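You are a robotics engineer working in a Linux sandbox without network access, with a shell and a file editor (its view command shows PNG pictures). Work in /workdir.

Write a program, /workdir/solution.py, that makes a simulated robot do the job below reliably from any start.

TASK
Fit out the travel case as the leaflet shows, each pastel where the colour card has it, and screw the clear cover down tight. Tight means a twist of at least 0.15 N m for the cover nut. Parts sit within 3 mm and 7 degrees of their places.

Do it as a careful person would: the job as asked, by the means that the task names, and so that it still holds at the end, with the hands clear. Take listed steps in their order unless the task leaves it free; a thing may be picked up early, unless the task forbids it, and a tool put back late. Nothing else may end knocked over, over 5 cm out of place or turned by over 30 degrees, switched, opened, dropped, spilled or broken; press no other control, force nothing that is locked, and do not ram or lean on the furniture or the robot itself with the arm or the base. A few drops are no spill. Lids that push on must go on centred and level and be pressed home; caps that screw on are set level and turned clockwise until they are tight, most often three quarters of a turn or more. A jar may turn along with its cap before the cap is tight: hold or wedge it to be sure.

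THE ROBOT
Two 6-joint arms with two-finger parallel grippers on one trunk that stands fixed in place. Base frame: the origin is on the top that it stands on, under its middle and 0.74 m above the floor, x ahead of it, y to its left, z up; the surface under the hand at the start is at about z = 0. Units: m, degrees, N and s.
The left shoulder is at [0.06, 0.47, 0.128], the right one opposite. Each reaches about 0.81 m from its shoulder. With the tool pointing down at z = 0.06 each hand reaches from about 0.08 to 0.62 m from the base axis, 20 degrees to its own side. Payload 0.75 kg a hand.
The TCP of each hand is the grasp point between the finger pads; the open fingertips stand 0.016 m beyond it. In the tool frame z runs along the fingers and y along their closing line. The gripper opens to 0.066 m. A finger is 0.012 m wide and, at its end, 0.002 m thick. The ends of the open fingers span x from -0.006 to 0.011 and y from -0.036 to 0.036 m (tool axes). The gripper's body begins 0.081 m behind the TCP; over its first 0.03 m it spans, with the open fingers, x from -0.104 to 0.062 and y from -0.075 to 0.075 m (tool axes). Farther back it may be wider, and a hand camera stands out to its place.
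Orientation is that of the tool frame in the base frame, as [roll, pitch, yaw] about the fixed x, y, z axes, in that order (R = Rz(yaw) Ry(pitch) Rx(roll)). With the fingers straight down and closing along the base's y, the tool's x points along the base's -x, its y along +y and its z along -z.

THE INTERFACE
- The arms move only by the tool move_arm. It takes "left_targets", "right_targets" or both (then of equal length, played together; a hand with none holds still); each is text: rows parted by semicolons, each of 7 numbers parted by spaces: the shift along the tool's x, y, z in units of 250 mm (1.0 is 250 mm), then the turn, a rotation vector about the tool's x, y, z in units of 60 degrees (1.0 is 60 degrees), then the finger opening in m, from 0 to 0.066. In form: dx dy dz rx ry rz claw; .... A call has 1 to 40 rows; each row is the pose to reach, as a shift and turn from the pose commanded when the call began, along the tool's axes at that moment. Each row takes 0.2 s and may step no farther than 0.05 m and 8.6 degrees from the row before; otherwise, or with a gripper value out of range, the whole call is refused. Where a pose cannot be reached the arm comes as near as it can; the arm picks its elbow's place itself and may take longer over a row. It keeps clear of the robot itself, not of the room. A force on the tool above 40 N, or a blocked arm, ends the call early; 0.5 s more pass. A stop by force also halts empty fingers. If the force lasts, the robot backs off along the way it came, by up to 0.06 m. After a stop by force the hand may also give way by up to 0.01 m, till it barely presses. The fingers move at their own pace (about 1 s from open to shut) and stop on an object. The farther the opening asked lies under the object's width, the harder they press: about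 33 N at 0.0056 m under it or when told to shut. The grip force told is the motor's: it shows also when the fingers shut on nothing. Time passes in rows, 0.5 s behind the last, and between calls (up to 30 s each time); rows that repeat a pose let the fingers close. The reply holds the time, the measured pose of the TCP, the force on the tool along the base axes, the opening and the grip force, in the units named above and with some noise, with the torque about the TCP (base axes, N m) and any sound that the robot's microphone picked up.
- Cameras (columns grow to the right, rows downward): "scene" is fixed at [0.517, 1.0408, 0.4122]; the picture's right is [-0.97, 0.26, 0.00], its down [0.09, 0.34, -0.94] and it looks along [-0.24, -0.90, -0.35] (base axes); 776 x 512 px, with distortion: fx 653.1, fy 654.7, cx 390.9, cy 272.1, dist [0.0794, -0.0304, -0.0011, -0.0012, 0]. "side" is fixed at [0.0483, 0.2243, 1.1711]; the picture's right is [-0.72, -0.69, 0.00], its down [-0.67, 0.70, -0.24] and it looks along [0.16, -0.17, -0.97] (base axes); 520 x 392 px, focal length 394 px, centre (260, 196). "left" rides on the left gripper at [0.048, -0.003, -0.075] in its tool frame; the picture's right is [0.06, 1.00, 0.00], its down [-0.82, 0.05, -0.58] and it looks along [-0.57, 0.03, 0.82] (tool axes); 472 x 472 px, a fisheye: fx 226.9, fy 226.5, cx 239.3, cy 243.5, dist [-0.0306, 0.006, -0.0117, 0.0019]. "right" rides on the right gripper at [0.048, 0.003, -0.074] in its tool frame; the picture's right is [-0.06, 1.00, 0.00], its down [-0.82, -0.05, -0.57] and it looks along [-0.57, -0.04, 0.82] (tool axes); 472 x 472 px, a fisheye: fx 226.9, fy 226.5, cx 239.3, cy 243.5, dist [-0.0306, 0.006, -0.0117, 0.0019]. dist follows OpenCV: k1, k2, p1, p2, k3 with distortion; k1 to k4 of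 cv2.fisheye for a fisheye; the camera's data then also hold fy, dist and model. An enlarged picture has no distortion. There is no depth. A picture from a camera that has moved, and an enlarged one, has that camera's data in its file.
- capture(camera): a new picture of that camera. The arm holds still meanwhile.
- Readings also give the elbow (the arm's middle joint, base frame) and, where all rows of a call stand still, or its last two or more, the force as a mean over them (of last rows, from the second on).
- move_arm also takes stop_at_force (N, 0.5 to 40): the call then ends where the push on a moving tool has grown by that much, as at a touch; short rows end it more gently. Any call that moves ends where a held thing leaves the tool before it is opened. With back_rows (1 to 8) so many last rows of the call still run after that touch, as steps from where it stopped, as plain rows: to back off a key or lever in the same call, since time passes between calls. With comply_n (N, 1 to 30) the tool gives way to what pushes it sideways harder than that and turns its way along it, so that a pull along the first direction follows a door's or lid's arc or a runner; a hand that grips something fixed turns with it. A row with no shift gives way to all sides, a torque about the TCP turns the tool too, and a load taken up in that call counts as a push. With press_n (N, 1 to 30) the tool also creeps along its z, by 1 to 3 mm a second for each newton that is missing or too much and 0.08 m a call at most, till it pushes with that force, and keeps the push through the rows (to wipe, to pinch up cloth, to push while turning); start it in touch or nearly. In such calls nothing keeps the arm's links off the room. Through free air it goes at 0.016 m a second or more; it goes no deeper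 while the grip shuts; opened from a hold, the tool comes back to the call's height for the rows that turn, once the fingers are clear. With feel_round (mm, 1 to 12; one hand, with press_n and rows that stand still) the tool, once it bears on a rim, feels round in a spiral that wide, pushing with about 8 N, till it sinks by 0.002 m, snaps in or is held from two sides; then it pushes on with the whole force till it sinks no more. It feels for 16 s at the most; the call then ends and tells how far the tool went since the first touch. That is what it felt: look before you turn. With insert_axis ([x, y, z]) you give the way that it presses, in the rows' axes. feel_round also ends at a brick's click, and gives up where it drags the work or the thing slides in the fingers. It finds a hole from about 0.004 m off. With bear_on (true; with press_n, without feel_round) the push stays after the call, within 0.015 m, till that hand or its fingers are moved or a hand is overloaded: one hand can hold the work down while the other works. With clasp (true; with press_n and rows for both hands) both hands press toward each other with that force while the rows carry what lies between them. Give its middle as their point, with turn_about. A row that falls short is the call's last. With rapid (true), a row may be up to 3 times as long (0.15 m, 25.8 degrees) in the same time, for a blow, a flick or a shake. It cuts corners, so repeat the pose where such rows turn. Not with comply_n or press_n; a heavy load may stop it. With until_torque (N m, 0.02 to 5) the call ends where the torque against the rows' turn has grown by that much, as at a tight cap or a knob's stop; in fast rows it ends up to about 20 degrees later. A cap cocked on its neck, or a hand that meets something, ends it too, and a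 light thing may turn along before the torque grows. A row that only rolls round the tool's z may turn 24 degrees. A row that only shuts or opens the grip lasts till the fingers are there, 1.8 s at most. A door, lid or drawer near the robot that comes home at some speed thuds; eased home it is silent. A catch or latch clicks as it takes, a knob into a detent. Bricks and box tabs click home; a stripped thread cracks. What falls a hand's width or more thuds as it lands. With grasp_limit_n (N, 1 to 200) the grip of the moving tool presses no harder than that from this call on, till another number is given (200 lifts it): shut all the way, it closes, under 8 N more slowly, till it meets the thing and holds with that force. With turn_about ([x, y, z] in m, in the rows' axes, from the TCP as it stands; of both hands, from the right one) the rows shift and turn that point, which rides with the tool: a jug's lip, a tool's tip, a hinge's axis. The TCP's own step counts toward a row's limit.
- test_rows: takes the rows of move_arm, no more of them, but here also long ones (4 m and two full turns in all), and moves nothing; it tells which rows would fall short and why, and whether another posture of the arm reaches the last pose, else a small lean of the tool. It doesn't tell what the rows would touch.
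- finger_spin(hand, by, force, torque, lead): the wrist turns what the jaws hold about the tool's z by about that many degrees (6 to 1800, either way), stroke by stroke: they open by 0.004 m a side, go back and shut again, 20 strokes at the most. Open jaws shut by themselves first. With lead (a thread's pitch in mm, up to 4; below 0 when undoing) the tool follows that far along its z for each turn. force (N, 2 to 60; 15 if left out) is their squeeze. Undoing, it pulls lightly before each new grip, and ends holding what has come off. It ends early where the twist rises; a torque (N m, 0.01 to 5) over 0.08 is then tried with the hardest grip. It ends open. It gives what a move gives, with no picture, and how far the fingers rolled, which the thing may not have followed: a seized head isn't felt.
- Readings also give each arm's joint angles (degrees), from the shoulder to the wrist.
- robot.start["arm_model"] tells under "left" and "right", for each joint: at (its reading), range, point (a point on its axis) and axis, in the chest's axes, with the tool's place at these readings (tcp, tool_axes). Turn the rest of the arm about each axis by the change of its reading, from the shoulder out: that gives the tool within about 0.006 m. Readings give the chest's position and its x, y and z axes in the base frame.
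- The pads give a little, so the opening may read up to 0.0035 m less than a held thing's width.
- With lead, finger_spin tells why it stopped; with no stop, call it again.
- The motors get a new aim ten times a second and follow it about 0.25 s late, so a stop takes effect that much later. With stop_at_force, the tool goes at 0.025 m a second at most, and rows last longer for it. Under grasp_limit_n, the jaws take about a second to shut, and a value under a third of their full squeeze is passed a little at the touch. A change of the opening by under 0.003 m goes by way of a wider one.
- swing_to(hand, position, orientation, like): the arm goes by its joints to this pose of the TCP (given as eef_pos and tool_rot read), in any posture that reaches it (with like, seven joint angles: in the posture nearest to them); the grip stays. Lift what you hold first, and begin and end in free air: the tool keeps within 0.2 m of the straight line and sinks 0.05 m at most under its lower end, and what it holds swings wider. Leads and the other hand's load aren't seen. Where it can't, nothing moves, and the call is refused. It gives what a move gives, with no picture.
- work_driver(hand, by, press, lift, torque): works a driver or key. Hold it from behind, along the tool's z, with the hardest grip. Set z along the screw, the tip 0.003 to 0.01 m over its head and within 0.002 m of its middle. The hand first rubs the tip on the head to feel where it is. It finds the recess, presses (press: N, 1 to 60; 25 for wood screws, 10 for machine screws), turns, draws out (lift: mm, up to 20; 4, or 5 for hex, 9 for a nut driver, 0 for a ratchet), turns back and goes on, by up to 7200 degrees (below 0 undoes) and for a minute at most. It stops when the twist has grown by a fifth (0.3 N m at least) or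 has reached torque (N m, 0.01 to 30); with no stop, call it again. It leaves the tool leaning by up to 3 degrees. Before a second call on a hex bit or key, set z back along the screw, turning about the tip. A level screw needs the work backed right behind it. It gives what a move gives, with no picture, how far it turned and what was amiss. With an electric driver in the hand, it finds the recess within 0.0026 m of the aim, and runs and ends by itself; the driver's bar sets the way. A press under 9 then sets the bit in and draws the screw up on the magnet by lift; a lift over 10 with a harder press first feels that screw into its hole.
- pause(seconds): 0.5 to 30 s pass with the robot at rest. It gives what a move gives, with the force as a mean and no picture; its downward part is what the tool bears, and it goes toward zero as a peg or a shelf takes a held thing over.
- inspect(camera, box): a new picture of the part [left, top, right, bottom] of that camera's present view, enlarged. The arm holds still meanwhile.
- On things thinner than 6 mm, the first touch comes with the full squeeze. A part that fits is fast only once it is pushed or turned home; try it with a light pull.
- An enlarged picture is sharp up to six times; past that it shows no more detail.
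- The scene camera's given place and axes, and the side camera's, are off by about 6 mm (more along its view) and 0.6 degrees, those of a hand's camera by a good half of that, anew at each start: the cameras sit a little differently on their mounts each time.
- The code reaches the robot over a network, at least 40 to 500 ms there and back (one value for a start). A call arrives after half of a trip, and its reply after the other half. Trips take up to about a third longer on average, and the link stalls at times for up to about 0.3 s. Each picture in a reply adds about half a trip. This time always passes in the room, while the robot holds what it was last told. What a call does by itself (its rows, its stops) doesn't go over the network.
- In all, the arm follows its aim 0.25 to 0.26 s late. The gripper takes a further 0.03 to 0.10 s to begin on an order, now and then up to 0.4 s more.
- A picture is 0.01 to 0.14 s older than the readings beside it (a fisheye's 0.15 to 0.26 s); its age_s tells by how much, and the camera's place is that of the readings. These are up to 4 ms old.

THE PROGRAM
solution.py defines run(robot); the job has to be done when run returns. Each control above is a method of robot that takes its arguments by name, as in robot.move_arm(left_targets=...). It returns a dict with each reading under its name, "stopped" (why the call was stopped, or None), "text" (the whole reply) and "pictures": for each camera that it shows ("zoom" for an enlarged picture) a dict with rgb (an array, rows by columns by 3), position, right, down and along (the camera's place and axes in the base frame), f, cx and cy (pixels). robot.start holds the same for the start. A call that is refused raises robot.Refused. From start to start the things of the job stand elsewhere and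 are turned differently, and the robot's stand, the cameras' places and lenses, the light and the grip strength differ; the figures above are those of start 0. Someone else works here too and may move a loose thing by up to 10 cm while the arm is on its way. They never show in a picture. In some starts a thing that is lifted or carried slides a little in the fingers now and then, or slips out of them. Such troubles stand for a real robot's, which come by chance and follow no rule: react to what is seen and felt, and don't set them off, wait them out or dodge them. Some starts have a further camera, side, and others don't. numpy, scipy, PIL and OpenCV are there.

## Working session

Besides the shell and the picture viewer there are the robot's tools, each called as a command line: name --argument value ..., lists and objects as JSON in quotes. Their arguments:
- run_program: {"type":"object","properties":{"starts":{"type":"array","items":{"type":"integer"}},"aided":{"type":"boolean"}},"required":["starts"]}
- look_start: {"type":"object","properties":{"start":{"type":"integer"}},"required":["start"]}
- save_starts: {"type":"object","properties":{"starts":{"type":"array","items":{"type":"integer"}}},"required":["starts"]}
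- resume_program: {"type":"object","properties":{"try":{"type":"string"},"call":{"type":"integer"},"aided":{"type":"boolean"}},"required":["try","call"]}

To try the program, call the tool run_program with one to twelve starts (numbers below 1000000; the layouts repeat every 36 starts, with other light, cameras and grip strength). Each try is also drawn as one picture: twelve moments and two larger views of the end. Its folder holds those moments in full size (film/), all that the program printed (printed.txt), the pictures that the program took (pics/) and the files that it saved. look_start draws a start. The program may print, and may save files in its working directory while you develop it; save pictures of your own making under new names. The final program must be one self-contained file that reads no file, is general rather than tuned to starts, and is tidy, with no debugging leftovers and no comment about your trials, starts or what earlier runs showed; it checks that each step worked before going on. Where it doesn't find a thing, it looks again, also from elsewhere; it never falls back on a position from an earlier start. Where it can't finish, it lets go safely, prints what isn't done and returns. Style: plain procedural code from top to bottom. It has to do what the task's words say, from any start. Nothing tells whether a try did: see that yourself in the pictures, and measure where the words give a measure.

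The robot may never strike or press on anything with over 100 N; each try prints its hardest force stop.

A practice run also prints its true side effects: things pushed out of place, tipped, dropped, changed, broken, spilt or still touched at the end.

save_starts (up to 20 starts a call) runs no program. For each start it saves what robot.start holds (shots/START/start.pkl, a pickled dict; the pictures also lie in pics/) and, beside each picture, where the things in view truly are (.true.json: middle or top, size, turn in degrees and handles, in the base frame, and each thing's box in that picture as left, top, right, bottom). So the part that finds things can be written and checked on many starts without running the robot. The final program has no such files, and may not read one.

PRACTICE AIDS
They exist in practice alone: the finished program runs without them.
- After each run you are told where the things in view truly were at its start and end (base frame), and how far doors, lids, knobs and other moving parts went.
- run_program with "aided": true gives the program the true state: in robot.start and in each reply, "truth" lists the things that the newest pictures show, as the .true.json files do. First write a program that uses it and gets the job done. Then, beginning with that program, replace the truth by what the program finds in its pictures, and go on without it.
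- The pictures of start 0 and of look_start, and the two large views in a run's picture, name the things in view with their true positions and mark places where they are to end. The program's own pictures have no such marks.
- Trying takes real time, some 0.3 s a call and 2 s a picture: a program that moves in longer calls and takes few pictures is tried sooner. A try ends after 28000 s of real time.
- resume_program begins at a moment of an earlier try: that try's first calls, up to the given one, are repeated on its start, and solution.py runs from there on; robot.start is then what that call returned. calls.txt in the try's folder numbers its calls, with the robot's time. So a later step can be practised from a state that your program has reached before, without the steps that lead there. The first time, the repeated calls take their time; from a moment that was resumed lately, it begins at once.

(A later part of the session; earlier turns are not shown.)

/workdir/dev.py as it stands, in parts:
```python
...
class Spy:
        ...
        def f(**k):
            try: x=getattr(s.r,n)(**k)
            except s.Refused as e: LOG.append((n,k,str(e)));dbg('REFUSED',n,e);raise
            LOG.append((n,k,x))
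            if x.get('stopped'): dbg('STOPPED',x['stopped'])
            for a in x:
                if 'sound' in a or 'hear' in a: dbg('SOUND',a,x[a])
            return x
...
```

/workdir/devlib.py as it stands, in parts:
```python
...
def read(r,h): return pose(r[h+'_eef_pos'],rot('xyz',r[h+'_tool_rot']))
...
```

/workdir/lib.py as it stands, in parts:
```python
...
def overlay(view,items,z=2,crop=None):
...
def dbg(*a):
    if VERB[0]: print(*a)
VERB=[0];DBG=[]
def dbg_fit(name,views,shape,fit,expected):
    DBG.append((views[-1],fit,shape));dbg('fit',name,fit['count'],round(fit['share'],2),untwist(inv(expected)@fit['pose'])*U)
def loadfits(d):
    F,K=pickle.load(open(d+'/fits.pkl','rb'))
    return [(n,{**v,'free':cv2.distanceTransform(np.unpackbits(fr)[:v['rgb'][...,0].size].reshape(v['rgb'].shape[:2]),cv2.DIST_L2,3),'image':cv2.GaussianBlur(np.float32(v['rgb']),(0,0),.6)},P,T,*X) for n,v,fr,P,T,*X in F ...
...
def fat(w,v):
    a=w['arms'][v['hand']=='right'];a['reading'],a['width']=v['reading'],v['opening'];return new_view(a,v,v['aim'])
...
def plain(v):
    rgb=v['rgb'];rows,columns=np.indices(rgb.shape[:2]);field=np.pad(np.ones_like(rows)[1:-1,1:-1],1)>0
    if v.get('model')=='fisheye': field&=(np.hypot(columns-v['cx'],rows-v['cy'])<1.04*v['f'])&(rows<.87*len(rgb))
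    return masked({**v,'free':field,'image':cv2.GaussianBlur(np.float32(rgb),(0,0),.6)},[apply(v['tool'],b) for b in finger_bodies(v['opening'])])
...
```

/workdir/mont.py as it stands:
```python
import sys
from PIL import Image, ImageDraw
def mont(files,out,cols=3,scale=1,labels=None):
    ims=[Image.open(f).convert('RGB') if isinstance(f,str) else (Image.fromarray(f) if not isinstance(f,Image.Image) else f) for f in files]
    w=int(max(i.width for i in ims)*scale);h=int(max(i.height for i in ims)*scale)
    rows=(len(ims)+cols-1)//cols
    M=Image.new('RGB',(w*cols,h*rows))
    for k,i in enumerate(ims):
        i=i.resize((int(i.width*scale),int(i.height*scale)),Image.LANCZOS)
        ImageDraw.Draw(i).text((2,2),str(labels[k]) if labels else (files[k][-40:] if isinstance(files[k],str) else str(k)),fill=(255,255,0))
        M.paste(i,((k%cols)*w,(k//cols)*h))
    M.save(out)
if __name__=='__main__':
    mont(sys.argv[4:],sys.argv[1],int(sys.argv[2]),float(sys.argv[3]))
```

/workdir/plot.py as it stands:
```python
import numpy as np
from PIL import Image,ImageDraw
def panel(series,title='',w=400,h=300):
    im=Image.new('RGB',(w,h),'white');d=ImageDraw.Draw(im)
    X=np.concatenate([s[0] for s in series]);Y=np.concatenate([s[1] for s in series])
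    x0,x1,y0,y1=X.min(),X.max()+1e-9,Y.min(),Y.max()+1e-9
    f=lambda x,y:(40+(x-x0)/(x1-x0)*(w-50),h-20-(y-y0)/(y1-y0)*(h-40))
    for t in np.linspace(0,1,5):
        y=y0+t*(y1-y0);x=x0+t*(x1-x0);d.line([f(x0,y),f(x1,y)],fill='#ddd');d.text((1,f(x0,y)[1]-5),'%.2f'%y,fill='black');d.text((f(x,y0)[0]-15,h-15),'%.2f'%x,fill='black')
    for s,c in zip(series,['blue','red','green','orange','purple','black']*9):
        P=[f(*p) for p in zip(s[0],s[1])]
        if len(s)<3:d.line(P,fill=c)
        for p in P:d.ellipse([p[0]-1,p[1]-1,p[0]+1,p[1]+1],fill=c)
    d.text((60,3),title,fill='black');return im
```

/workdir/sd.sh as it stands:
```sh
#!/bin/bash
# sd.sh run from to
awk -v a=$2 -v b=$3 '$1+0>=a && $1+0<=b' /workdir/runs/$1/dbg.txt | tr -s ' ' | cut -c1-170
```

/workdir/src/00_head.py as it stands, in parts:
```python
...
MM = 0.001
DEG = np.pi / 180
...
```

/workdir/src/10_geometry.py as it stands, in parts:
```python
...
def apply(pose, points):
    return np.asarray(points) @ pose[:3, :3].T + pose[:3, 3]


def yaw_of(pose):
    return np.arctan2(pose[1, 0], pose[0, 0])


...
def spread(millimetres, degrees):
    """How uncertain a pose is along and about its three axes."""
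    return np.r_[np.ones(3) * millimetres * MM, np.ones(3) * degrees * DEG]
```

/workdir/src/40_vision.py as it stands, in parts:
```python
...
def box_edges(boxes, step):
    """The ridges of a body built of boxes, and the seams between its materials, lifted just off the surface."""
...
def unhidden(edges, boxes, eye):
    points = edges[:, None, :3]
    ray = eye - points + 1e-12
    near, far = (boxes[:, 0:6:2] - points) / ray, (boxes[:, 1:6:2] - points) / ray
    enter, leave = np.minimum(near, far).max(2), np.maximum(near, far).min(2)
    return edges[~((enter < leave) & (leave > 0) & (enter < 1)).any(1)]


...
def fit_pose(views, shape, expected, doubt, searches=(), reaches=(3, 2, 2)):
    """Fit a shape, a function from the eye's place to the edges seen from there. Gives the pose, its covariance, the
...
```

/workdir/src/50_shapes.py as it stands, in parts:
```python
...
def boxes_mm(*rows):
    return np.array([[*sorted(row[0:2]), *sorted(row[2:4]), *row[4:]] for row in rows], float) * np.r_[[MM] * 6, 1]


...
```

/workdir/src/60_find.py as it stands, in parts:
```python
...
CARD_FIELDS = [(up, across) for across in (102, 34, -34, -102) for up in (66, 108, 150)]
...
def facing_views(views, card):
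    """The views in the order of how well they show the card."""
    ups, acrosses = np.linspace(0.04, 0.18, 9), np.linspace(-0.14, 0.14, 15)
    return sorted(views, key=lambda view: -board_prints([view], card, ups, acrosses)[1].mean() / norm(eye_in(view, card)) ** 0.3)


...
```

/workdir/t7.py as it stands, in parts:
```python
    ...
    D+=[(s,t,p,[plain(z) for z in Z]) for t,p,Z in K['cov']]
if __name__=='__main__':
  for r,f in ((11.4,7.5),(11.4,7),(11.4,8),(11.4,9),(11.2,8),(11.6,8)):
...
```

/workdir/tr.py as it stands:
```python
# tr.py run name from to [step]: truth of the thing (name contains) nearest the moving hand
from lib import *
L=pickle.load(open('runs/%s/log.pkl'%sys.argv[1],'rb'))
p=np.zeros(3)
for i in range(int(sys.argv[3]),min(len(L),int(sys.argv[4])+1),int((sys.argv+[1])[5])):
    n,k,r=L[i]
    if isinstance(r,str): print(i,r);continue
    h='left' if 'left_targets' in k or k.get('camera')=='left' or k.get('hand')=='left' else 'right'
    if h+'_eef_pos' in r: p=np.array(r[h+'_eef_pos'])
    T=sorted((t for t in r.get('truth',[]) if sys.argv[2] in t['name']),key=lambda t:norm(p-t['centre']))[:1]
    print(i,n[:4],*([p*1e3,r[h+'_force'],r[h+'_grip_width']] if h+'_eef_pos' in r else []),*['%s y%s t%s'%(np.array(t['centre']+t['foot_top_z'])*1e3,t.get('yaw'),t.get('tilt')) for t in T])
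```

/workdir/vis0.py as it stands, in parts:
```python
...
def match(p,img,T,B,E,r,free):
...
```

View /workdir/v/a.png

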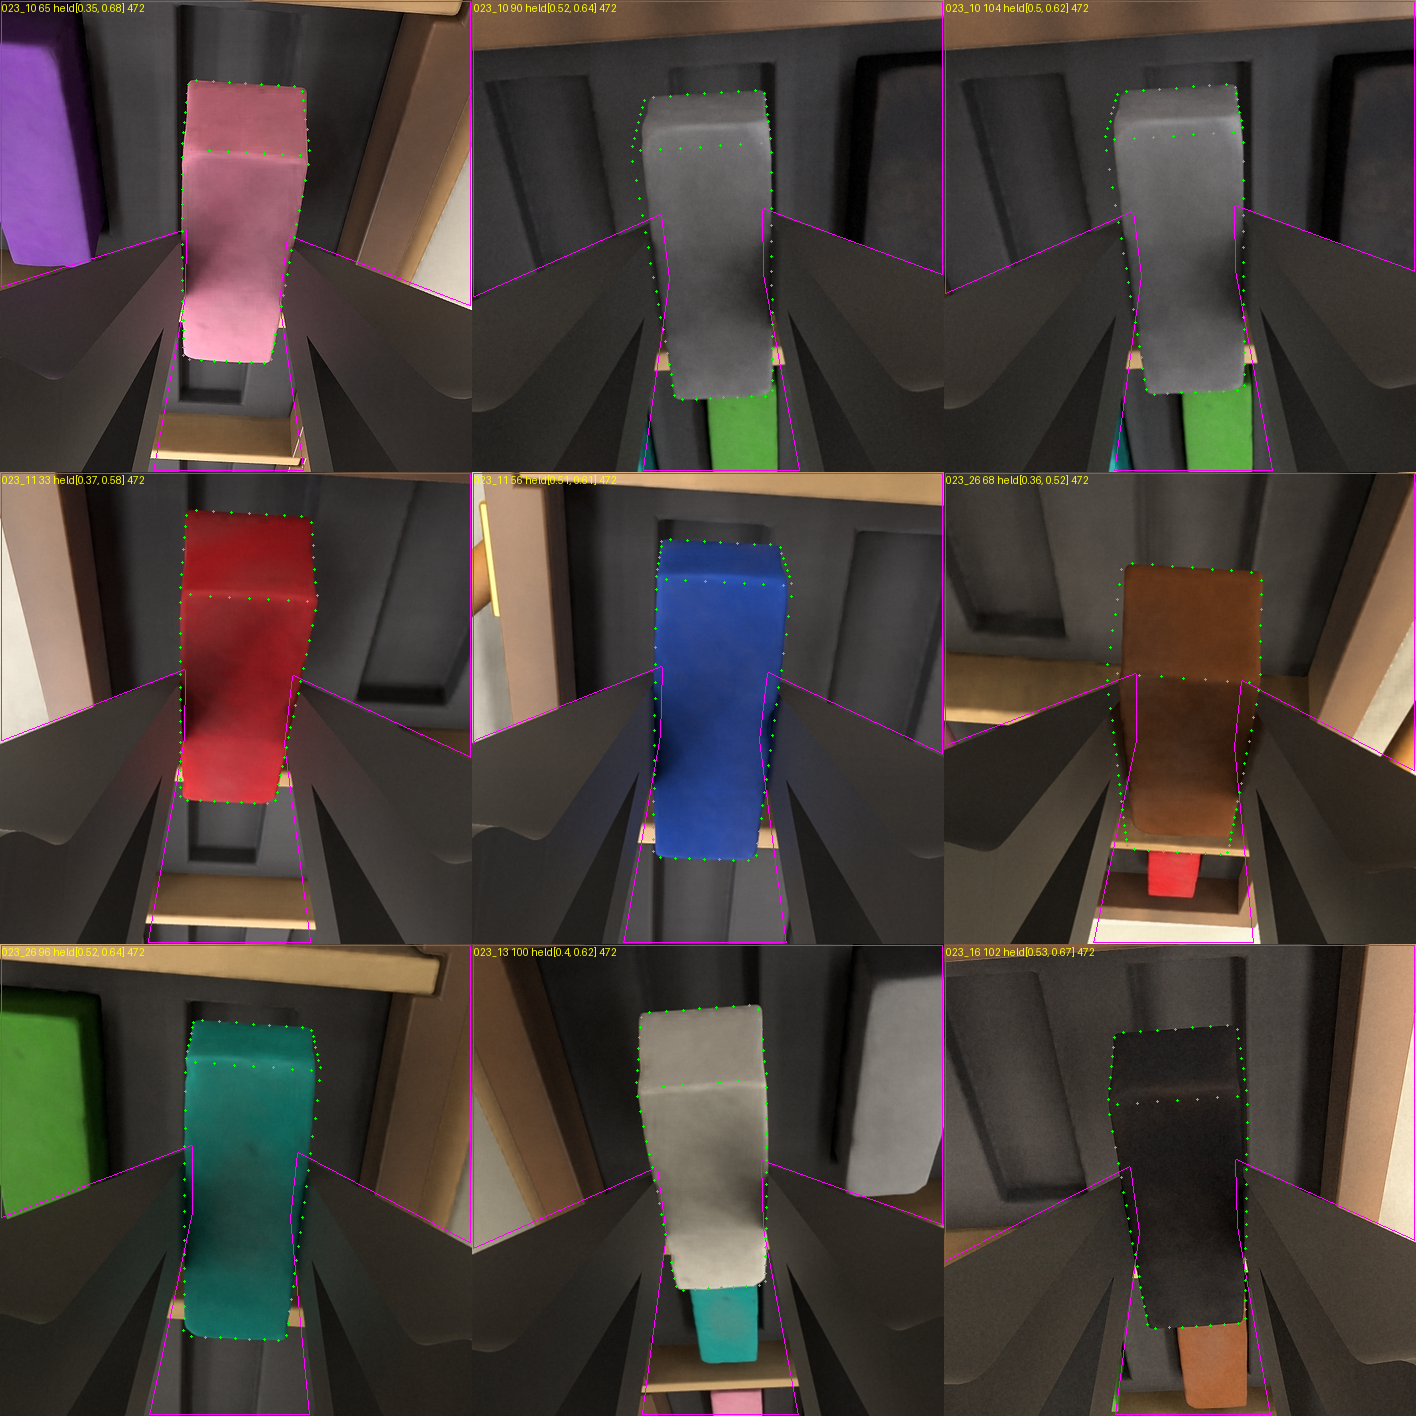

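```bash
cd /workdir && cat > t10.py <<'E'
# collect held / seated pastel views with truth
from lib import *
D=[];S=[]
sl=lambda v,o:{k:x for k,x in v.items() if k not in('image','free')}|{'opening':o}
for d in sorted(glob.glob('runs/023_start*')):
    if not os.path.isdir(d): continue
    F,K=loadfits(d);L=pickle.load(open(d+'/log.pkl','rb'));T=open(d+'/dbg.txt').read().split('\n')
    cur=None;first=False
    for l in T:
        p=l.split()
        if len(p)>2 and p[1]=='PLAN': cur=p[2];first=True
        if len(p)>2 and p[1].startswith('fit#') and cur=='pastel':
            i=int(p[1][4:]);c=int(p[0])
            if p[2][:4] not in('held','seat'): continue
            tr=sorted((t for t in L[c][2]['truth'] if 'stick' in t['name']),key=lambda t:norm(t['centre']-F[i][4][:3,3]))[:1]
            if p[2].startswith('held'):
                if first and i+1<len(F) and F[i+1][0]=='case' and tr:
                    D.append(dict(run=d[14:],i=i,zoom=sl(F[i][1],.016),expected=F[i][4],fit=F[i][3],case=F[i+1][3],truth=tr[0]))
                first=False
            elif tr: S.append(dict(run=d[14:],i=i,zoom=sl(F[i][1],.0274),expected=F[i][4],fit=F[i][3],case=F[i-1][3],truth=tr[0]))
pickle.dump((D,S),open('PV.pkl','wb'));print(len(D),len(S))
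E
python3 t10.py; cat > t13.py <<'E'
from lib import *
D,S=pickle.load(open('PV.pkl','rb'))
def rounded(size,r,step,ridge=True):
    l,w,h=size;box=boxes_mm((-l/2+r,l/2-r,-w/2+r,w/2-r,r,h-r,1));E=box_edges(box,step*MM)
    def shape(eye):
        e=unhidden(E,box,eye).copy();ray=eye-e[:,:3]
        out=np.sign(e[:,:3]-[0,0,h/2*MM])*(1-abs(e[:,3:]))
        rim=(out*ray<0).any(1)
        n=np.cross(ray,e[:,3:]);n*=np.sign((n*out).sum(1))[:,None];n[~rim]=out[~rim]
        e[:,:3]+=r*MM*n/norm(n,axis=1)[:,None]
        return e if ridge else e[rim]
    return shape
def err(d,pose):
    t=d['truth'];c=d['case'];cx=.385 if abs(c[0,3]-.385)<.02 else .335;cy=round(c[1,3]/.05)*.05
    P=inv(c)@pose;ce=apply(P,[0,0,.0083])+[cx,cy,0]
    return np.r_[(ce-t['centre'])*1e3,np.arccos(P[2,2])/DEG-t['tilt']]
def rep(name,R,sh): R=np.array(R);print(name,'share %.2f'%np.mean(sh),'mean',R.mean(0),'sd',R.std(0),'max',abs(R).max(0))
if __name__=='__main__':
  for d in D: d['v']=plain(d['zoom'])
  rep('prior',[err(d,d['expected']) for d in D],[0]);rep('old',[err(d,d['fit']) for d in D],[0])
  print([(d['run'],d['i'],err(d,d['expected']).round(1).tolist()) for d in D if abs(err(d,d['expected'])[:3]).max()>1.6])
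  c=np.array([0,1,0])
  for size,r,ridge in(((44.4,16.4,16.6),.01,1),((45,17,17),1.2,1),((45,17,17),1.2,0),((45,17,17),2,0),((45,17,17),.7,0),((45,16.7,16.7),1.2,0)):
    sh=rounded(size,r,2,ridge);F=[fit_pose([d['v']],sh,d['expected'],spread((1.5-c)*[1,1,.4],.7+1.5*c),(16,5)) for d in D]
    rep(str((size,r,ridge)),[err(d,f['pose']) for d,f in zip(D,F)],[f['share'] for f in F])
E
python3 t13.py
```

```text
106 102
prior share 0.00 mean [ 0.26 -0.02 -0.09 -1.86] sd [ 0.79  0.98  1.51 12.17] max [ 2.08  3.37  5.75 89.72]
old share 0.00 mean [ 0.2   0.19  0.65 -0.75] sd [ 0.79  0.91  0.83 12.33] max [ 1.96  3.38  3.79 89.58]
[('1', 45, [0.2, 1.0, -1.7, 0.2]), ('1', 74, [-1.1, -3.4, -1.8, -0.4]), ('10', 50, [-0.3, -1.1, 2.1, -0.8]), ('10', 65, [-0.5, 1.4, 4.3, -0.9]), ('10', 75, [-0.3, 0.8, 1.9, -0.5]), ('10', 90, [0.5, 0.4, -2.6, 0.2]), ('10', 104, [0.2, 0.4, -1.7, -0.9]), ('11', 33, [0.4, -1.8, 5.7, -1.6]), ('11', 42, [0.8, 0.0, -2.2, -0.8]), ('11', 49, [0.8, -1.2, -2.5, 0.5]), ('11', 56, [1.0, -0.6, -1.9, 0.3]), ('11', 66, [0.7, 0.8, 1.9, 0.5]), ('11', 71, [-0.0, 2.0, -0.5, 0.1]), ('11', 78, [0.1, 1.4, -2.1, -0.6]), ('11', 105, [-0.2, -2.7, 1.2, -89.7]), ('12', 93, [0.8, 1.9, -0.4, 0.1]), ('13', 80, [0.1, -0.7, 2.8, -0.3]), ('13', 100, [0.3, 0.8, 4.9, -1.4]), ('16', 63, [2.0, -1.5, -2.5, 0.9]), ('16', 70, [2.0, -1.7, -0.2, -0.6]), ('16', 75, [2.1, -2.0, -2.6, -0.2]), ('16', 82, [2.0, -1.4, -2.1, -0.8]), ('16', 97, [1.7, -1.2, -0.1, 0.5]), ('16', 102, [1.9, -0.5, -0.5, 0.2]), ('16', 114, [1.6, -0.0, 0.6, -0.5]), ('2', 40, [0.8, 0.4, 4.2, -1.9]), ('26', 54, [-0.4, 0.4, -1.8, 0.3]), ('26', 61, [-1.0, 0.9, -1.9, -0.3]), ('26', 68, [-0.2, 2.4, -3.8, -0.8]), ('26', 82, [-0.8, 2.6, -2.6, 0.1]), ('26', 89, [-0.8, 0.3, -2.1, -0.2]), ('26', 96, [-0.0, 0.3, -2.0, -0.7]), ('4', 47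, [0.8, 0.9, -1.7, -0.9]), ('4', 70, [0.5, -1.7, 1.8, 1.2]), ('7', 62, [1.0, -2.0, -0.2, 0.4])]
((44.4, 16.4, 16.6), 0.01, 1) share 0.60 mean [ 0.21  0.16  0.45 -1.07] sd [ 0.78  0.92  0.96 12.29] max [ 1.97  3.42  5.68 89.53]
((45, 17, 17), 1.2, 1) share 0.60 mean [ 0.3   0.02 -0.43 -0.53] sd [ 0.78  1.29  1.33 12.39] max [ 2.17  4.66  6.68 89.68]
((45, 17, 17), 1.2, 0) share 0.63 mean [ 0.3  -0.05 -0.33 -0.65] sd [ 0.77  1.36  1.31 12.38] max [ 2.07  4.86  6.79 89.85]
((45, 17, 17), 2, 0) share 0.65 mean [ 0.28  0.15 -0.07 -0.65] sd [ 0.79  1.03  1.22 12.33] max [ 2.16  3.67  5.5  89.25]
((45, 17, 17), 0.7, 0) share 0.61 mean [ 0.31 -0.14 -0.61 -0.51] sd [ 0.78  1.5   1.36 12.39] max [ 2.1   5.24  6.64 89.74]
((45, 16.7, 16.7), 1.2, 0) share 0.64 mean [ 0.24  0.03  0.36 -0.73] sd [ 0.77  0.9   1.02 12.32] max [ 1.99  3.61  5.41 89.58]
```

```bash
cd /workdir && grep -n "board\|card\|STOCK\|TROUBLE" runs/023_start2/dbg.txt | cut -c1-200 | head -8; grep -h " card " runs/023_start*/dbg.txt; cat > t14.py <<'E'
from lib import *
F,K=loadfits('runs/023_start2');w,V=K['stock'][0];print(w['colours']);print([(b[0][:3,3],yaw_of(b[0])/DEG) for b in w['boards']])
L=pickle.load(open('runs/023_start2/log.pkl','rb'));print([t for t in L[0][2]['truth'] if 'card' in t['name'] or 'leaf' in t['name']])
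V=[fat(w,v) for v in V];card=w['boards'][0][0]
fields = [(up - 16, up + 16, across - 28, across + 28) for up, across in CARD_FIELDS] + [(38, 177.5, -141.7, 141.7)]
edges = np.concatenate([box_edges(boxes_mm((*field, -0.1, 0, 1)), 1 * MM) for field in fields])
mont([overlay(v,[apply(card,edges[:,:3])],1) for v in facing_views(V,card)[:3]],'v/a.png',3,1,['a','b','c'])
E
python3 t14.py
```

```text
24:34 board [55.62  0.87] -0.94102633
25:34 fit#7 card 1520 0.67 [ 1.02 -2.14 -1.16  0.3  -0.2   0.02]
26:34 board [56.49 -0.39] -0.92824507
49:47 STOCK missing [] [('nut', 0.98), ('pastel', 0.88), ('pastel', 0.77)] 20
344:310 STOCK missing [] [('nut', 1.01), ('pastel', 0.88), ('pastel', 0.85)] 19
345:310 TROUBLE it is nowhere in sight
365:342 STOCK missing [] [('pastel', 1.01), ('pastel', 0.97), ('pastel', 0.81)] 18
366:342 TROUBLE it is nowhere in sight
34 fit#9 card 1547 0.63 [-1.79  3.63  0.08 -1.11 -0.35 -0.13]
34 fit#9 card 1599 0.83 [ 1.98  0.71 -1.64 -0.77 -0.44 -0.31]
34 fit#9 card 1399 0.88 [ 1.61  3.85 -1.83  0.44 -0.27  0.31]
34 fit#8 card 1341 0.74 [ 1.74 -7.73 -0.63 -0.43 -0.1   0.19]
34 fit#9 card 1647 0.77 [-1.21 -3.12 -2.19 -0.21  0.22  0.04]
34 fit#8 card 1516 0.9 [ 1.61  0.96 -1.21 -0.63 -0.17 -0.31]
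34 fit#9 card 1535 0.82 [ 1.5  -5.45 -0.73 -0.02 -0.17  0.16]
34 fit#7 card 1520 0.67 [ 1.02 -2.14 -1.16  0.3  -0.2   0.02]
34 fit#7 card 1501 0.89 [ 1.04  2.57  0.37  0.42 -0.34  0.24]
34 fit#8 card 1575 0.8 [ 0.93  8.5  -0.66 -0.27 -0.85 -0.65]
34 fit#10 card 1510 0.76 [-0.4   2.37  0.92  1.01 -0.25  0.25]
34 fit#8 card 1320 0.76 [-0.38  1.86  1.13  0.5  -0.09  0.25]
[[0.68 0.69 0.69]
 [0.59 0.58 0.57]
 [0.62 0.62 0.65]
 [0.88 0.33 0.37]
 [1.03 0.64 0.36]
 [1.05 0.98 0.38]
 [0.37 0.51 0.94]
 [0.57 0.39 0.81]
 [1.04 0.78 0.95]
 [0.62 0.46 0.38]
 [0.45 0.76 0.41]
 [0.42 0.84 0.88]]
[(array([ 0.56, -0.18,  0.  ]), np.float64(4.371295881518905)), (array([0.56, 0.19, 0.  ]), np.float64(-1.9515380859374998))]
[]
```

View /workdir/v/a.png

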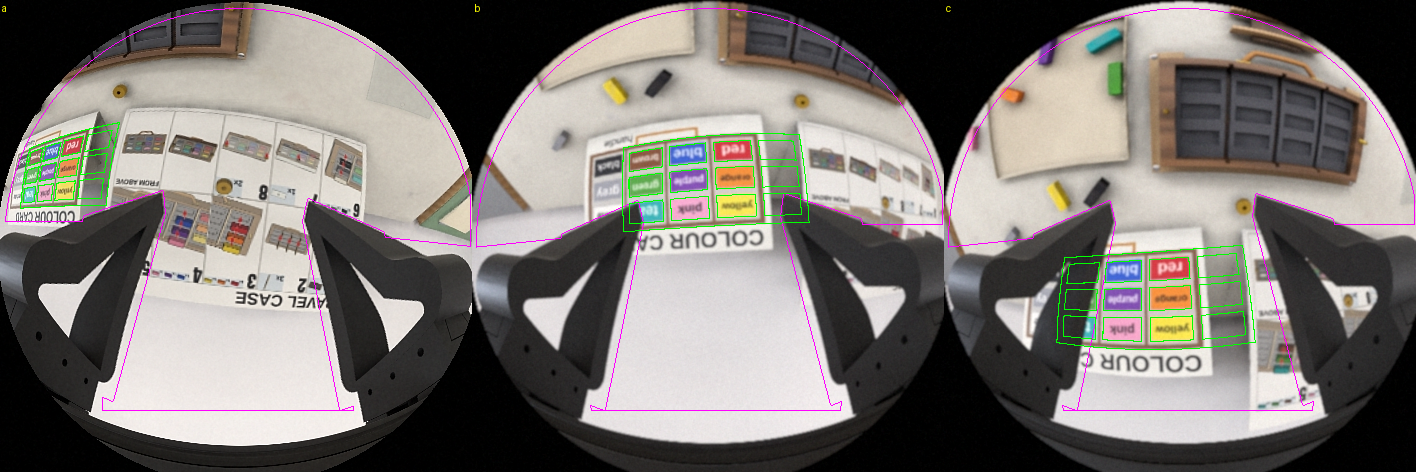

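```bash
cd /workdir && for s in 12 7; do echo == $s; awk '/PLAN nut 1/{f=1} f' runs/023_start$s/dbg.txt | grep -v "lower\|follow\|travel\| case \|evidence" | tr -s ' ' | cut -c1-130 | head -$((s==12?62:22)); done
```

```text
== 12
651 PLAN nut 1 0.4 inf
653 fit#107 nut 79 0.73 [-0.22 0.39 0.25 -0.03 0.03 -2.32]
661 width 0.0231
665 fit#108 held[0.6, 0.61] 64 0.6 [ 0.09 0.42 0.1 0.17 0.2 -0. ]
665 line up [ 2.2 0.17 28.32 0.34 0.49 -0.18]
678 LEFT nut 4.9
680 stroke [382.24 239.16 56.91] 53 0.0231 0.13 10.3
685 stroke [381.03 239.11 52.28] 53 0.0226 0.06 1.5
690 stroke [381.89 238.85 51.48] 53 0.0224 0.06 -0.2
695 stroke [380.84 239.11 51.09] 53 0.0227 0.13 -0.2
700 STOPPED stopped in row 30 (left hand): the torque grew by the amount asked; the commanded pose is now the measured one
700 stroke [381.26 238.93 50.88] 53 0.0229 -0.12 0.5
705 fit#111 seated nut 79 0.6 [-0.81 -0.25 3.58 0.26 -0.3 0.25]
707 STOPPED stopped in row 12 (left hand): the torque grew by the amount asked; the commanded pose is now the measured one
707 stroke [381.76 239.47 50.85] 53 0.023 -0.06 1.9
712 fit#113 seated nut 79 0.66 [-1.44 -0.45 3.21 0.24 -0.28 0.58]
714 STOPPED stopped in row 33 (left hand): the torque grew by the amount asked; the commanded pose is now the measured one
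714 stroke [380.74 239.02 51.09] 53 0.023 -0.14 -0.4
719 fit#115 seated nut 79 0.63 [-0.02 0.14 1.99 0.18 0.22 0.05]
747 TWISTS 32.8 [0.04, 0.07, 0.06] [ 0.05 0.01 0.03 0. -0.05 0.05 -0.03 -0.04 0.04 -0.01 0.09 0.01 0.03 0.01 0.08 -0.02 0. 0. -0.0
750 stroke [383.19 239. 51.15] 53 0.0225 0.12 -0.1
755 STOPPED stopped in row 26 (left hand): the torque grew by the amount asked; the commanded pose is now the measured one
755 stroke [381.51 239.47 51.52] 53 0.0225 -0.2 -0.1
760 fit#117 seated nut 80 0.58 [-1.5 0.18 1.26 0.18 -0.29 -0.03]
788 TWISTS 33.7 [0.07, 0.08, 0.08] [0.19 0.19 0.23 0.12 0.16 0.07 0.25 0.22 0.37 0.31 0.33 0.22 0.02 0.21 0.17 0.22 0.06 0.46 0.47
793 fit#119 seated nut 80 0.57 [ 0.97 0.62 0.94 -0.34 -0.15 -0.04]
793 PLAN nut 2 0.4 inf
796 fit#120 nut 79 0.86 [-0.03 0.26 -0.06 0.02 -0.02 0.02]
804 width 0.0226
808 fit#121 held[0.68, 0.68] 62 0.68 [ 0.4 0.67 0.03 0.23 -0.12 -0. ]
808 line up [ 2.56 -1.29 30.64 0.06 0.03 -0.01]
820 LEFT nut 7.3
822 stroke [383.69 -36.58 60.19] 53 0.0225 0.1 4.0
827 stroke [383.77 -38.76 55.13] 53 0.0226 0.09 1.2
832 stroke [384.18 -39.35 54.04] 53 0.023 0.08 0.6
837 stroke [383.79 -38.56 50.75] 53 0.0229 0.1 -0.2
842 stroke [384.18 -39.95 52.83] 53 0.0226 0.09 1.4
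847 stroke [384.09 -38.76 51.54] 53 0.0227 0.12 0.5
852 stroke [383.28 -39.25 50.84] 53 0.0231 0.08 1.1
857 STOPPED stopped in row 22 (right hand): the torque grew by the amount asked; the commanded pose is now the measured one
857 stroke [383.88 -38.26 50.83] 53 0.0227 -0.17 -0.2
862 fit#124 seated nut 79 0.71 [-1.1 -1.06 0.94 -0.11 0.01 -0.72]
890 TWISTS 32.0 [0.1, 0.04, 0.07] [ 0.07 0.13 0.19 0.23 0.28 0.24 0.34 0.26 0.36 0.32 0.19 0.23 0.21 0.25 0.36 0.46 0.18 0.11 0.17
895 fit#126 seated nut 79 0.66 [ 0.14 1.59 -0.67 -0.36 0.09 -0.32]
896 real time 1439 cpu 56
== 7
734 PLAN nut 1 0.4 inf
736 fit#111 nut 78 0.86 [-0.03 0.32 -0.05 -0.01 -0.01 0.73]
745 width 0.0232
749 fit#112 held[0.61, 0.63] 62 0.61 [-0.05 0.28 0.09 0.32 -0. 0. ]
749 line up [ 2.6 1.14 26.87 0.7 0.32 0.38]
760 LEFT nut 4.7
762 stroke [381.97 240.6 55.66] 53 0.0232 0.06 5.8
767 stroke [381.64 240.98 51.54] 53 0.0224 0.08 -0.2
772 stroke [382.14 240.97 51.54] 53 0.0224 0.15 0.3
777 stroke [381.82 241.57 51.73] 53 0.0224 0.08 -0.7
782 stroke [382.62 241.56 51.32] 53 0.0224 0.07 -0.5
787 stroke [381.62 241.88 51.15] 53 0.0227 0.06 1.5
792 stroke [382.3 241.86 51.22] 53 0.0227 0.02 -1.4
797 STOPPED stopped in row 27 (left hand): the torque grew by the amount asked; the commanded pose is now the measured one
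797 stroke [381.91 241.68 51.74] 53 0.0224 -0.23 2.1
802 fit#115 seated nut 79 0.78 [-1.52 1.13 0.85 -0.11 -0.17 0.38]
830 TWISTS 31.8 [0.0, 0.0, 0.08] [0.24 0.26 0.24 0.24 0.2 0.2 0.07 0.12 0.34 0.43 0.34 0.3 0.28 0.22 0.2 0.28 0.21 0.31 0.48 0.55 
835 fit#117 seated nut 79 0.68 [ 1.25 1.01 0.27 -0.26 -0.05 0.49]
835 PLAN nut 2 0.6 inf
838 fit#118 nut 79 0.63 [-0.29 0.47 0.51 0.02 0.02 -2.83]
847 width 0.0227
851 fit#119 held[0.71, 0.68] 60 0.71 [-0.16 -0.54 0.32 -0.08 -0.02 -0. ]
```

```bash
cd /workdir && for s in 1 7 10 11 16; do grep -B3 -m1 "TROUBLE.*left the tool" runs/023_start$s/dbg.txt | tr -s ' ' | cut -c1-140; done; echo; grep "PLAN\|TROUBLE\|DROPPED\|STOPPED\|STOCK\|width\|SOUND" runs/023_start4/dbg.txt | tr -s ' ' | cut -c1-170 | sed -n '14,60p'; grep -h DROPPED runs/023_start*/dbg.txt
```

```text
875 fit#119 case 270 0.48 [-0.85 -0.28 0.54 0.5 -0.25 0.09]
876 fit#120 seated nut 79 0.79 [-1.29 -0.93 0.3 0.21 0.06 0.02]
901 STOPPED stopped in row 2 (right hand): the held thing left the tool; the commanded pose is now the measured one
901 TROUBLE stopped in row 2 (right hand): the held thing left the tool; the commanded pose is now the measured one
901 fit#121 case 269 0.62 [-0.7 -0.67 0.73 1.26 0.39 -0.04]
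902 fit#122 seated nut 79 0.74 [-1.11 -1.12 0.5 0.32 0.08 0.03]
926 STOPPED stopped in row 2 (right hand): the held thing left the tool; the commanded pose is now the measured one
926 TROUBLE stopped in row 2 (right hand): the held thing left the tool; the commanded pose is now the measured one
932 fit#134 case 263 0.51 [-2.72 -1.31 -1.32 0.84 0.69 -0.07]
933 fit#135 seated nut 79 0.77 [-0.73 -1.17 0.7 0.32 0.25 0. ]
958 STOPPED stopped in row 1 (right hand): the held thing left the tool; the commanded pose is now the measured one
958 TROUBLE stopped in row 1 (right hand): the held thing left the tool; the commanded pose is now the measured one
883 fit#118 case 278 0.4 [-3.06 1.49 -1.71 -0.15 -0.24 -0.02]
884 fit#119 seated nut 79 0.67 [-1.08 0.7 0.77 -0.15 -0.16 -0.04]
912 STOPPED stopped in row 1 (left hand): the held thing left the tool; the commanded pose is now the measured one
912 TROUBLE stopped in row 1 (left hand): the held thing left the tool; the commanded pose is now the measured one
858 fit#126 case 258 0.53 [-0.79 1.3 0.64 -0.07 -0.66 -0.16]
859 fit#127 seated nut 79 0.66 [-0.38 2.03 0.2 -0.25 0.31 0.04]
884 STOPPED stopped in row 1 (left hand): the held thing left the tool; the commanded pose is now the measured one
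884 TROUBLE stopped in row 1 (left hand): the held thing left the tool; the commanded pose is now the measured one

225 PLAN pastel 2 of bay 1 0.6 inf
237 width 0.0161
254 PLAN pastel 3 of bay 1 0.6 inf
265 width 0.0161
284 PLAN pastel 1 of bay 2 inf 5.3
296 width 0.0441
297 STOPPED stopped in row 9 (right hand): the held thing left the tool; the commanded pose is now the measured one
297 DROPPED the pastel slipped out of the fingers [ 585.18 -259.24 59.84] [ 586.1 -258.34 -2. ] 0.0205
333 STOCK missing [] [('pastel', 1.28), ('pastel', 1.24), ('pastel', 1.08)] 19
333 PLAN pastel 1 of bay 2 inf 3.5
344 width 0.0441
356 PLAN pastel 1 of bay 2 0.6 inf
367 width 0.0161
384 PLAN pastel 2 of bay 2 inf 5.3
394 width 0.0441
404 PLAN pastel 2 of bay 2 0.6 inf
415 width 0.0161
433 PLAN pastel 3 of bay 2 2.8 inf
486 TROUBLE the fingers don't get around the pastel
486 PLAN pastel 3 of bay 2 2.8 inf
540 TROUBLE the fingers don't get around the pastel
540 PLAN pastel 3 of bay 2 2.8 inf
551 width 0.0161
675 STOPPED stopped in row 40 (left hand): the arm was blocked; the commanded pose is now the measured one
675 TROUBLE stopped in row 40 (left hand): the arm was blocked; the commanded pose is now the measured one
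732 PLAN pastel 3 of bay 2 2.8 inf
747 width 0.0161
650 DROPPED the pastel slipped out of the fingers [513.24  51.06  61.8 ] [513.87  51.36   0.2 ] 0.0205
751 DROPPED the cover slipped out of the fingers [311.5  529.67  19.55] [292.11 504.69   0.45] 0.0
719 DROPPED the nut slipped out of the fingers [152.68 237.27  64.04] [150.84 239.04  -0.72] 0.0
297 DROPPED the pastel slipped out of the fingers [ 585.18 -259.24   59.84] [ 586.1  -258.34   -2.  ] 0.0205
416 DROPPED the pastel slipped out of the fingers [548.19 -68.89  60.5 ] [548.94 -68.29  -0.91] 0.0197
```

```bash
cd /workdir && ./sd.sh 023_start4 433 447; ./sd.sh 023_start4 483 496;  ./sd.sh 023_start4 539 566; python3 - <<'E'
import pickle
L=pickle.load(open('/workdir/runs/023_start4/log.pkl','rb'))
for i in (434,436,442,445,460): print(i,L[i][1].keys(),L[i][2]['text'].split('right_eef')[0].replace('\n','; '),[k for k in L[i][2] if k not in L[63][2]])
print(L[460][2]['text'].split('chest position')[1]);print([t for t in L[436][2]['truth'] if 'pink' in t['name']])
E
```

```text
433 fit#66 seated pastel 96 0.54 [ 0.28 -1.26 1.67 -3.7 0.08 0.11]
433 PLAN pastel 3 of bay 2 2.8 inf
433 travel left gap 7 2 16
434 follow 19 [-2.42 -1.01 1.78] [0.5 0.31 0.14] [-0. -0. 0. 0. 0. -0.]
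435 fit#67 pastel 71 0.87 [-0.31 0.5 0.58 -0.01 0.05 -0.77]
435 evidence 1.05 [1. 0.68 0.84]
436 follow 3 [2.12 0.7 0.33] [-0.33 0.23 -0.15] [ 0.04 -0.06 0.47 0.54 -0.19 -0.46]
436 lower [ -2.12 -0.86 -22.32] -0.3 1.9 12.3
437 lower [ -0.81 0.36 -16.25] -0.2 0.0 6.2
438 lower [ -1.48 0.48 -12.24] 0.07 1.52 2.2
439 lower [-3.81 -1.08 -6.29] -0.19 1.73 -3.7
440 lower [-4.15 0.45 -6.51] -0.5 0.54 -3.5
441 lower [-3.99 1.23 -6.54] -0.5 2.4 -3.5
442 lower [-3.99 1.23 -6.54] -0.5 1.2 -3.5
443 lower [-4. 1.33 -6.53] -0.6 0.9 -3.5
444 lower [-4.1 1.33 -6.43] -0.6 1.9 -3.6
445 lower [-4.1 1.33 -6.43] -0.6 2.4 -3.6
446 lower [-4.1 1.33 -6.43] -0.6 1.3 -3.6
447 lower [-4.1 1.43 -6.34] -0.6 0.6 -3.7
483 lower [-4.4 1.83 -5.43] -0.7 1.7 -4.6
484 lower [-4.4 1.83 -5.43] -0.7 1.4 -4.6
485 lower [-4.4 1.83 -5.43] -0.7 1.9 -4.6
486 TROUBLE the fingers don't get around the pastel
486 PLAN pastel 3 of bay 2 2.8 inf
487 follow 6 [ -2.88 -29.16 -22.71] [-0.13 -1.02 0.29] [-12.34 -0.25 22.87 10.33 -13.14 -25.44]
487 travel left gap 1000 0 1
488 follow 4 [ 4.68 -31.46 -3.85] [-0.83 -1.06 -0.17] [-3.37 -4.15 12.87 2.81 -5.82 -7.88]
489 fit#68 pastel 96 0.75 [-1.18 0.62 0.78 0.02 0.05 -0.4 ]
489 evidence 0.93 [0.94 0.64 0.79]
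490 follow 4 [ 5.33 -30.79 18.38] [-1.2 -0.83 -0.36] [-0.94 -5.07 10.95 0.88 -4.68 -3.58]
490 lower [ -5.92 30.76 -40.43] -0.91 0.7 30.4
491 lower [ -1.84 -53.02 -6.66] 2.76 -1.34 -3.3
492 lower [ -4.95 2.82 -12.29] 2.13 0.45 2.3
493 lower [ -5.88 -0.75 -10.25] 0.31 0.28 0.3
494 lower [ -5.87 -0.95 -10.05] 0.31 0.6 0.0
495 lower [ -5.97 -1.15 -10.05] 0.31 0.5 0.0
496 lower [ -6.11 -1.18 -10.04] 0.26 0.1 0.0
539 lower [ -6.06 -1.77 -10.85] 0.21 -0.6 0.8
540 TROUBLE the fingers don't get around the pastel
540 PLAN pastel 3 of bay 2 2.8 inf
541 follow 5 [ 33.61 -26.66 19.23] [ 0.9 -0.28 1.41] [-18.14 9.04 -11.75 1.61 9.55 -17.68]
541 travel left gap 25 0 2
542 follow 5 [ 41.61 -25.26 32.12] [-0.61 -0.71 2.67] [-5.32 -1.02 4.25 1.21 -0.7 -7.03]
543 fit#69 pastel 66 0.8 [-0.36 0.21 -0.08 0.16 -0.01 -0.42]
543 evidence 0.93 [1.09 0.77 0.95]
544 follow 8 [ 50.67 -26.54 55.79] [-0.69 -1.02 2.74] [-2.01 -2.96 7.46 0.79 -3.33 -4.35]
544 lower [-51.61 26.33 -77.86] 2.01 -0.9 67.9
545 lower [-25.19 -55.56 -38.95] 4.44 -1.26 28.9
546 lower [ 2.17 -7.33 -29.03] 0.92 0.29 19.0
547 lower [ 2.21 -0.78 -21.31] 0.04 0.19 11.3
548 lower [ 0.35 -1.83 -14.37] -0.07 0.7 4.4
549 lower [ -0.64 0.84 -12.59] -0.33 0.44 2.6
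550 lower [-5.87 -4.22 1.49] -0.5 -0.23 -11.5
551 width 0.0161
552 follow 7 [ 11.78 -25.9 38.72] [ 0.6 -1.93 0.57] [ -6. -0.72 8.31 3.01 -4.58 -12.17]
552 travel left gap 21 0 20
553 follow 24 [-250.56 -362.1 70.2 ] [ 68.48 -0.58 112.89] [-0.11 -0.12 0.43 0.06 -0.21 -0.27]
555 fit#70 held[0.62, 0.62] 50 0.62 [ 2.11 -0.17 0.5 -0.24 -0.65 0.17]
555 fit#71 case 150 0.88 [ 0.91 -1.55 0.64 -0.09 -0.1 0.03]
555 line up [ 367.9 -244.86 95.7 1.99 0.51 -131.84]
555 lower [250.15 364.33 -95.7 ] 131.87 -0.3 89.7
558 lower [231.61 367.15 -90.88] 126.81 0.4 84.9
434 dict_keys(['left_targets']) t: 725.4; left_eef_pos: [0.0925, -0.1526, 0.0739]; left_tool_rot: [178.8, 27.2, 136.1]; left_force: [0.7, -0.9, 2.3]; left_mean force: [0.09, -0.74, 2.4]; left_torque: [0.08, 0.05, -0.03]; left_grip_width: 0.0272; left_grasp_force: 0.1; left_joint angles: [93.7, 48.8, 0.0, 46.8, -22.9, 68.7, 55.5]; left_elbow: [0.0431, 0.2061, 0.2811];  ['t', 'left_eef_pos', 'left_tool_rot', 'left_force', 'left_mean force', 'left_torque', 'left_grip_width', 'left_grasp_force', 'left_joint angles', 'left_elbow', 'right_eef_pos', 'right_tool_rot', 'right_force', 'right_mean force', 'right_torque', 'right_grip_width', 'right_grasp_force', 'right_joint angles', 'right_elbow', "left joints allow a turn about the tool's z of", 'chest position', 'chest axes']
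436 dict_keys(['left_targets']) t: 727.1; left_eef_pos: [0.0973, -0.1513, 0.0476]; left_tool_rot: [178.1, 27.4, 135.8]; left_force: [0.7, -1.3, 2.1]; left_mean force: [-0.1, -0.74, 1.9]; left_torque: [0.11, 0.02, 0.0]; left_grip_width: 0.0272; left_grasp_force: 0.1; left_joint angles: [93.4, 49.8, 0.0, 50.0, -24.0, 65.0, 57.0]; left_elbow: [0.044, 0.2031, 0.2758];  ['t', 'left_eef_pos', 'left_tool_rot', 'left_force', 'left_mean force', 'left_torque', 'left_grip_width', 'left_grasp_force', 'left_joint angles', 'left_elbow', 'right_eef_pos', 'right_tool_rot', 'right_force', 'right_mean force', 'right_torque', 'right_grip_width', 'right_grasp_force', 'right_joint angles', 'right_elbow', "left joints allow a turn about the tool's z of", 'chest position', 'chest axes']
442 dict_keys(['left_targets']) t: 735.0; left_eef_pos: [0.0992, -0.1535, 0.0319]; left_tool_rot: [177.6, 27.4, 135.8]; left_force: [1.7, 2.8, 1.2]; left_torque: [0.05, 0.06, -0.05]; left_grip_width: 0.0272; left_grasp_force: 0.1; left_joint angles: [93.3, 51.7, 0.0, 49.5, -24.6, 64.2, 57.7]; left_elbow: [0.0441, 0.198, 0.267]; left hand out of reach, approached as far as the arm can: row 2 (row 2: the arm would meet the robot's body; short by 0.005 m and 0.0 degrees);  ['t', 'left_eef_pos', 'left_tool_rot', 'left_force', 'left_torque', 'left_grip_width', 'left_grasp_force', 'left_joint angles', 'left_elbow', 'left hand out of reach, approached as far as the arm can', 'right_eef_pos', 'right_tool_rot', 'right_force', 'right_torque', 'right_grip_width', 'right_grasp_force', 'right_joint angles', 'right_elbow', "left joints allow a turn about the tool's z of", 'the left forearm leant on something, up to 4 N', 'chest position', 'chest axes']
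445 dict_keys(['left_targets']) t: 737.9; left_eef_pos: [0.0993, -0.1536, 0.0318]; left_tool_rot: [177.6, 27.4, 135.9]; left_force: [1.6, 4.4, 2.4]; left_torque: [0.02, 0.01, -0.03]; left_grip_width: 0.0272; left_grasp_force: 0.0; left_joint angles: [93.3, 51.7, 0.0, 49.5, -24.6, 64.2, 57.7]; left_elbow: [0.0441, 0.198, 0.267]; left hand out of reach, approached as far as the arm can: row 1 (row 1: the arm would meet the robot's body; short by 0.003 m and 0.0 degrees);  ['t', 'left_eef_pos', 'left_tool_rot', 'left_force', 'left_torque', 'left_grip_width', 'left_grasp_force', 'left_joint angles', 'left_elbow', 'left hand out of reach, approached as far as the arm can', 'right_eef_pos', 'right_tool_rot', 'right_force', 'right_torque', 'right_grip_width', 'right_grasp_force', 'right_joint angles', 'right_elbow', "left joints allow a turn about the tool's z of", 'the left forearm leant on something, up to 4 N', 'chest position', 'chest axes']
460 dict_keys(['left_targets']) t: 752.3; left_eef_pos: [0.0993, -0.1537, 0.0314]; left_tool_rot: [177.6, 27.4, 135.9]; left_force: [0.6, 2.1, 1.5]; left_torque: [0.0, 0.03, -0.07]; left_grip_width: 0.0272; left_grasp_force: 0.0; left_joint angles: [93.3, 51.8, 0.0, 49.4, -24.6, 64.2, 57.7]; left_elbow: [0.0441, 0.198, 0.267]; left hand out of reach, approached as far as the arm can: row 2 (row 2: the arm would meet the robot's body; short by 0.005 m and 0.0 degrees);  ['t', 'left_eef_pos', 'left_tool_rot', 'left_force', 'left_torque', 'left_grip_width', 'left_grasp_force', 'left_joint angles', 'left_elbow', 'left hand out of reach, approached as far as the arm can', 'right_eef_pos', 'right_tool_rot', 'right_force', 'right_torque', 'right_grip_width', 'right_grasp_force', 'right_joint angles', 'right_elbow', "left joints allow a turn about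 the tool's z of", 'the left forearm leant on something, up to 4 N', 'chest position', 'chest axes']
: [-0.0001, 0.0001, 0.1279]
chest axes: [[1.0, 0.0, 0.0], [0.0, 1.0, 0.0], [0.0, 0.0, 1.0]]
[{'name': 'pink half stick', 'centre': [0.086, -0.164, 0.008], 'size': [0.045, 0.017, 0.017], 'yaw': 136.0, 'tilt': 0, 'foot_top_z': [0.0, 0.017]}]
```

```bash
cd /workdir && cat > keys.py <<'E'
import pickle,glob,sys,re,collections
for f in sorted(glob.glob('runs/%s_start*/log.pkl'%sys.argv[1])):
    L=pickle.load(open(f,'rb'));C=collections.defaultdict(list)
    for i,(n,k,r) in enumerate(L[1:],1):
        if isinstance(r,str): continue
        for a in r:
            if not re.match(r'(left|right)_|t$|text|stopped|truth|pictures|chest|.*joints allow|.*f, cx and cy',a): C[re.sub(r'[\d.]+','#',a+' '+str(r[a]))[:140]].append(i)
    print(f[5:-8],{k:(len(v),v[:4]) for k,v in C.items()})
E
python3 keys.py 023
```

```text
023_start1 {'taken ': (152, [4, 6, 8, 10])}
023_start10 {'head pan, tilt [#, #]': (897, [1, 2, 3, 5]), 'taken ': (174, [4, 6, 8, 10])}
023_start11 {'taken ': (177, [4, 6, 8, 10])}
023_start12 {'taken ': (91, [4, 6, 8, 10])}
023_start13 {'taken ': (111, [4, 6, 8, 10])}
023_start14 {'taken ': (83, [4, 6, 8, 10])}
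023_start16 {'taken ': (130, [4, 6, 8, 10])}
023_start2 {'taken ': (135, [4, 6, 8, 10])}
023_start26 {'taken ': (97, [4, 6, 8, 10])}
023_start32 {'taken ': (98, [4, 6, 8, 10])}
023_start4 {'taken ': (79, [4, 6, 8, 10]), 'the left forearm leant on something, up to # N ': (87, [439, 440, 441, 442]), "left hand out of reach, approached as far as the arm can row # (row #: the arm would meet the robot's body; short by # m and # degrees)": (134, [441, 442, 443, 444]), 'left hand out of reach, approached as far as the arm can row # (row #: the arm is stretched; short by # m and # degrees)': (38, [487, 488, 490, 541]), 'left hand out of reach, approached as far as the arm can row # (row #: joint # at its end (# is at the shoulder); short by # m and # degrees': (159, [562, 563, 564, 565]), 'left hand out of reach, approached as far as the arm can row # (row #: joint #, # at its end (# is at the shoulder); short by # m and # degr': (28, [601, 602, 603, 604]), 'stops so far #': (217, [675, 676, 677, 678])}
023_start7 {'taken ': (200, [4, 6, 8, 10])}
```

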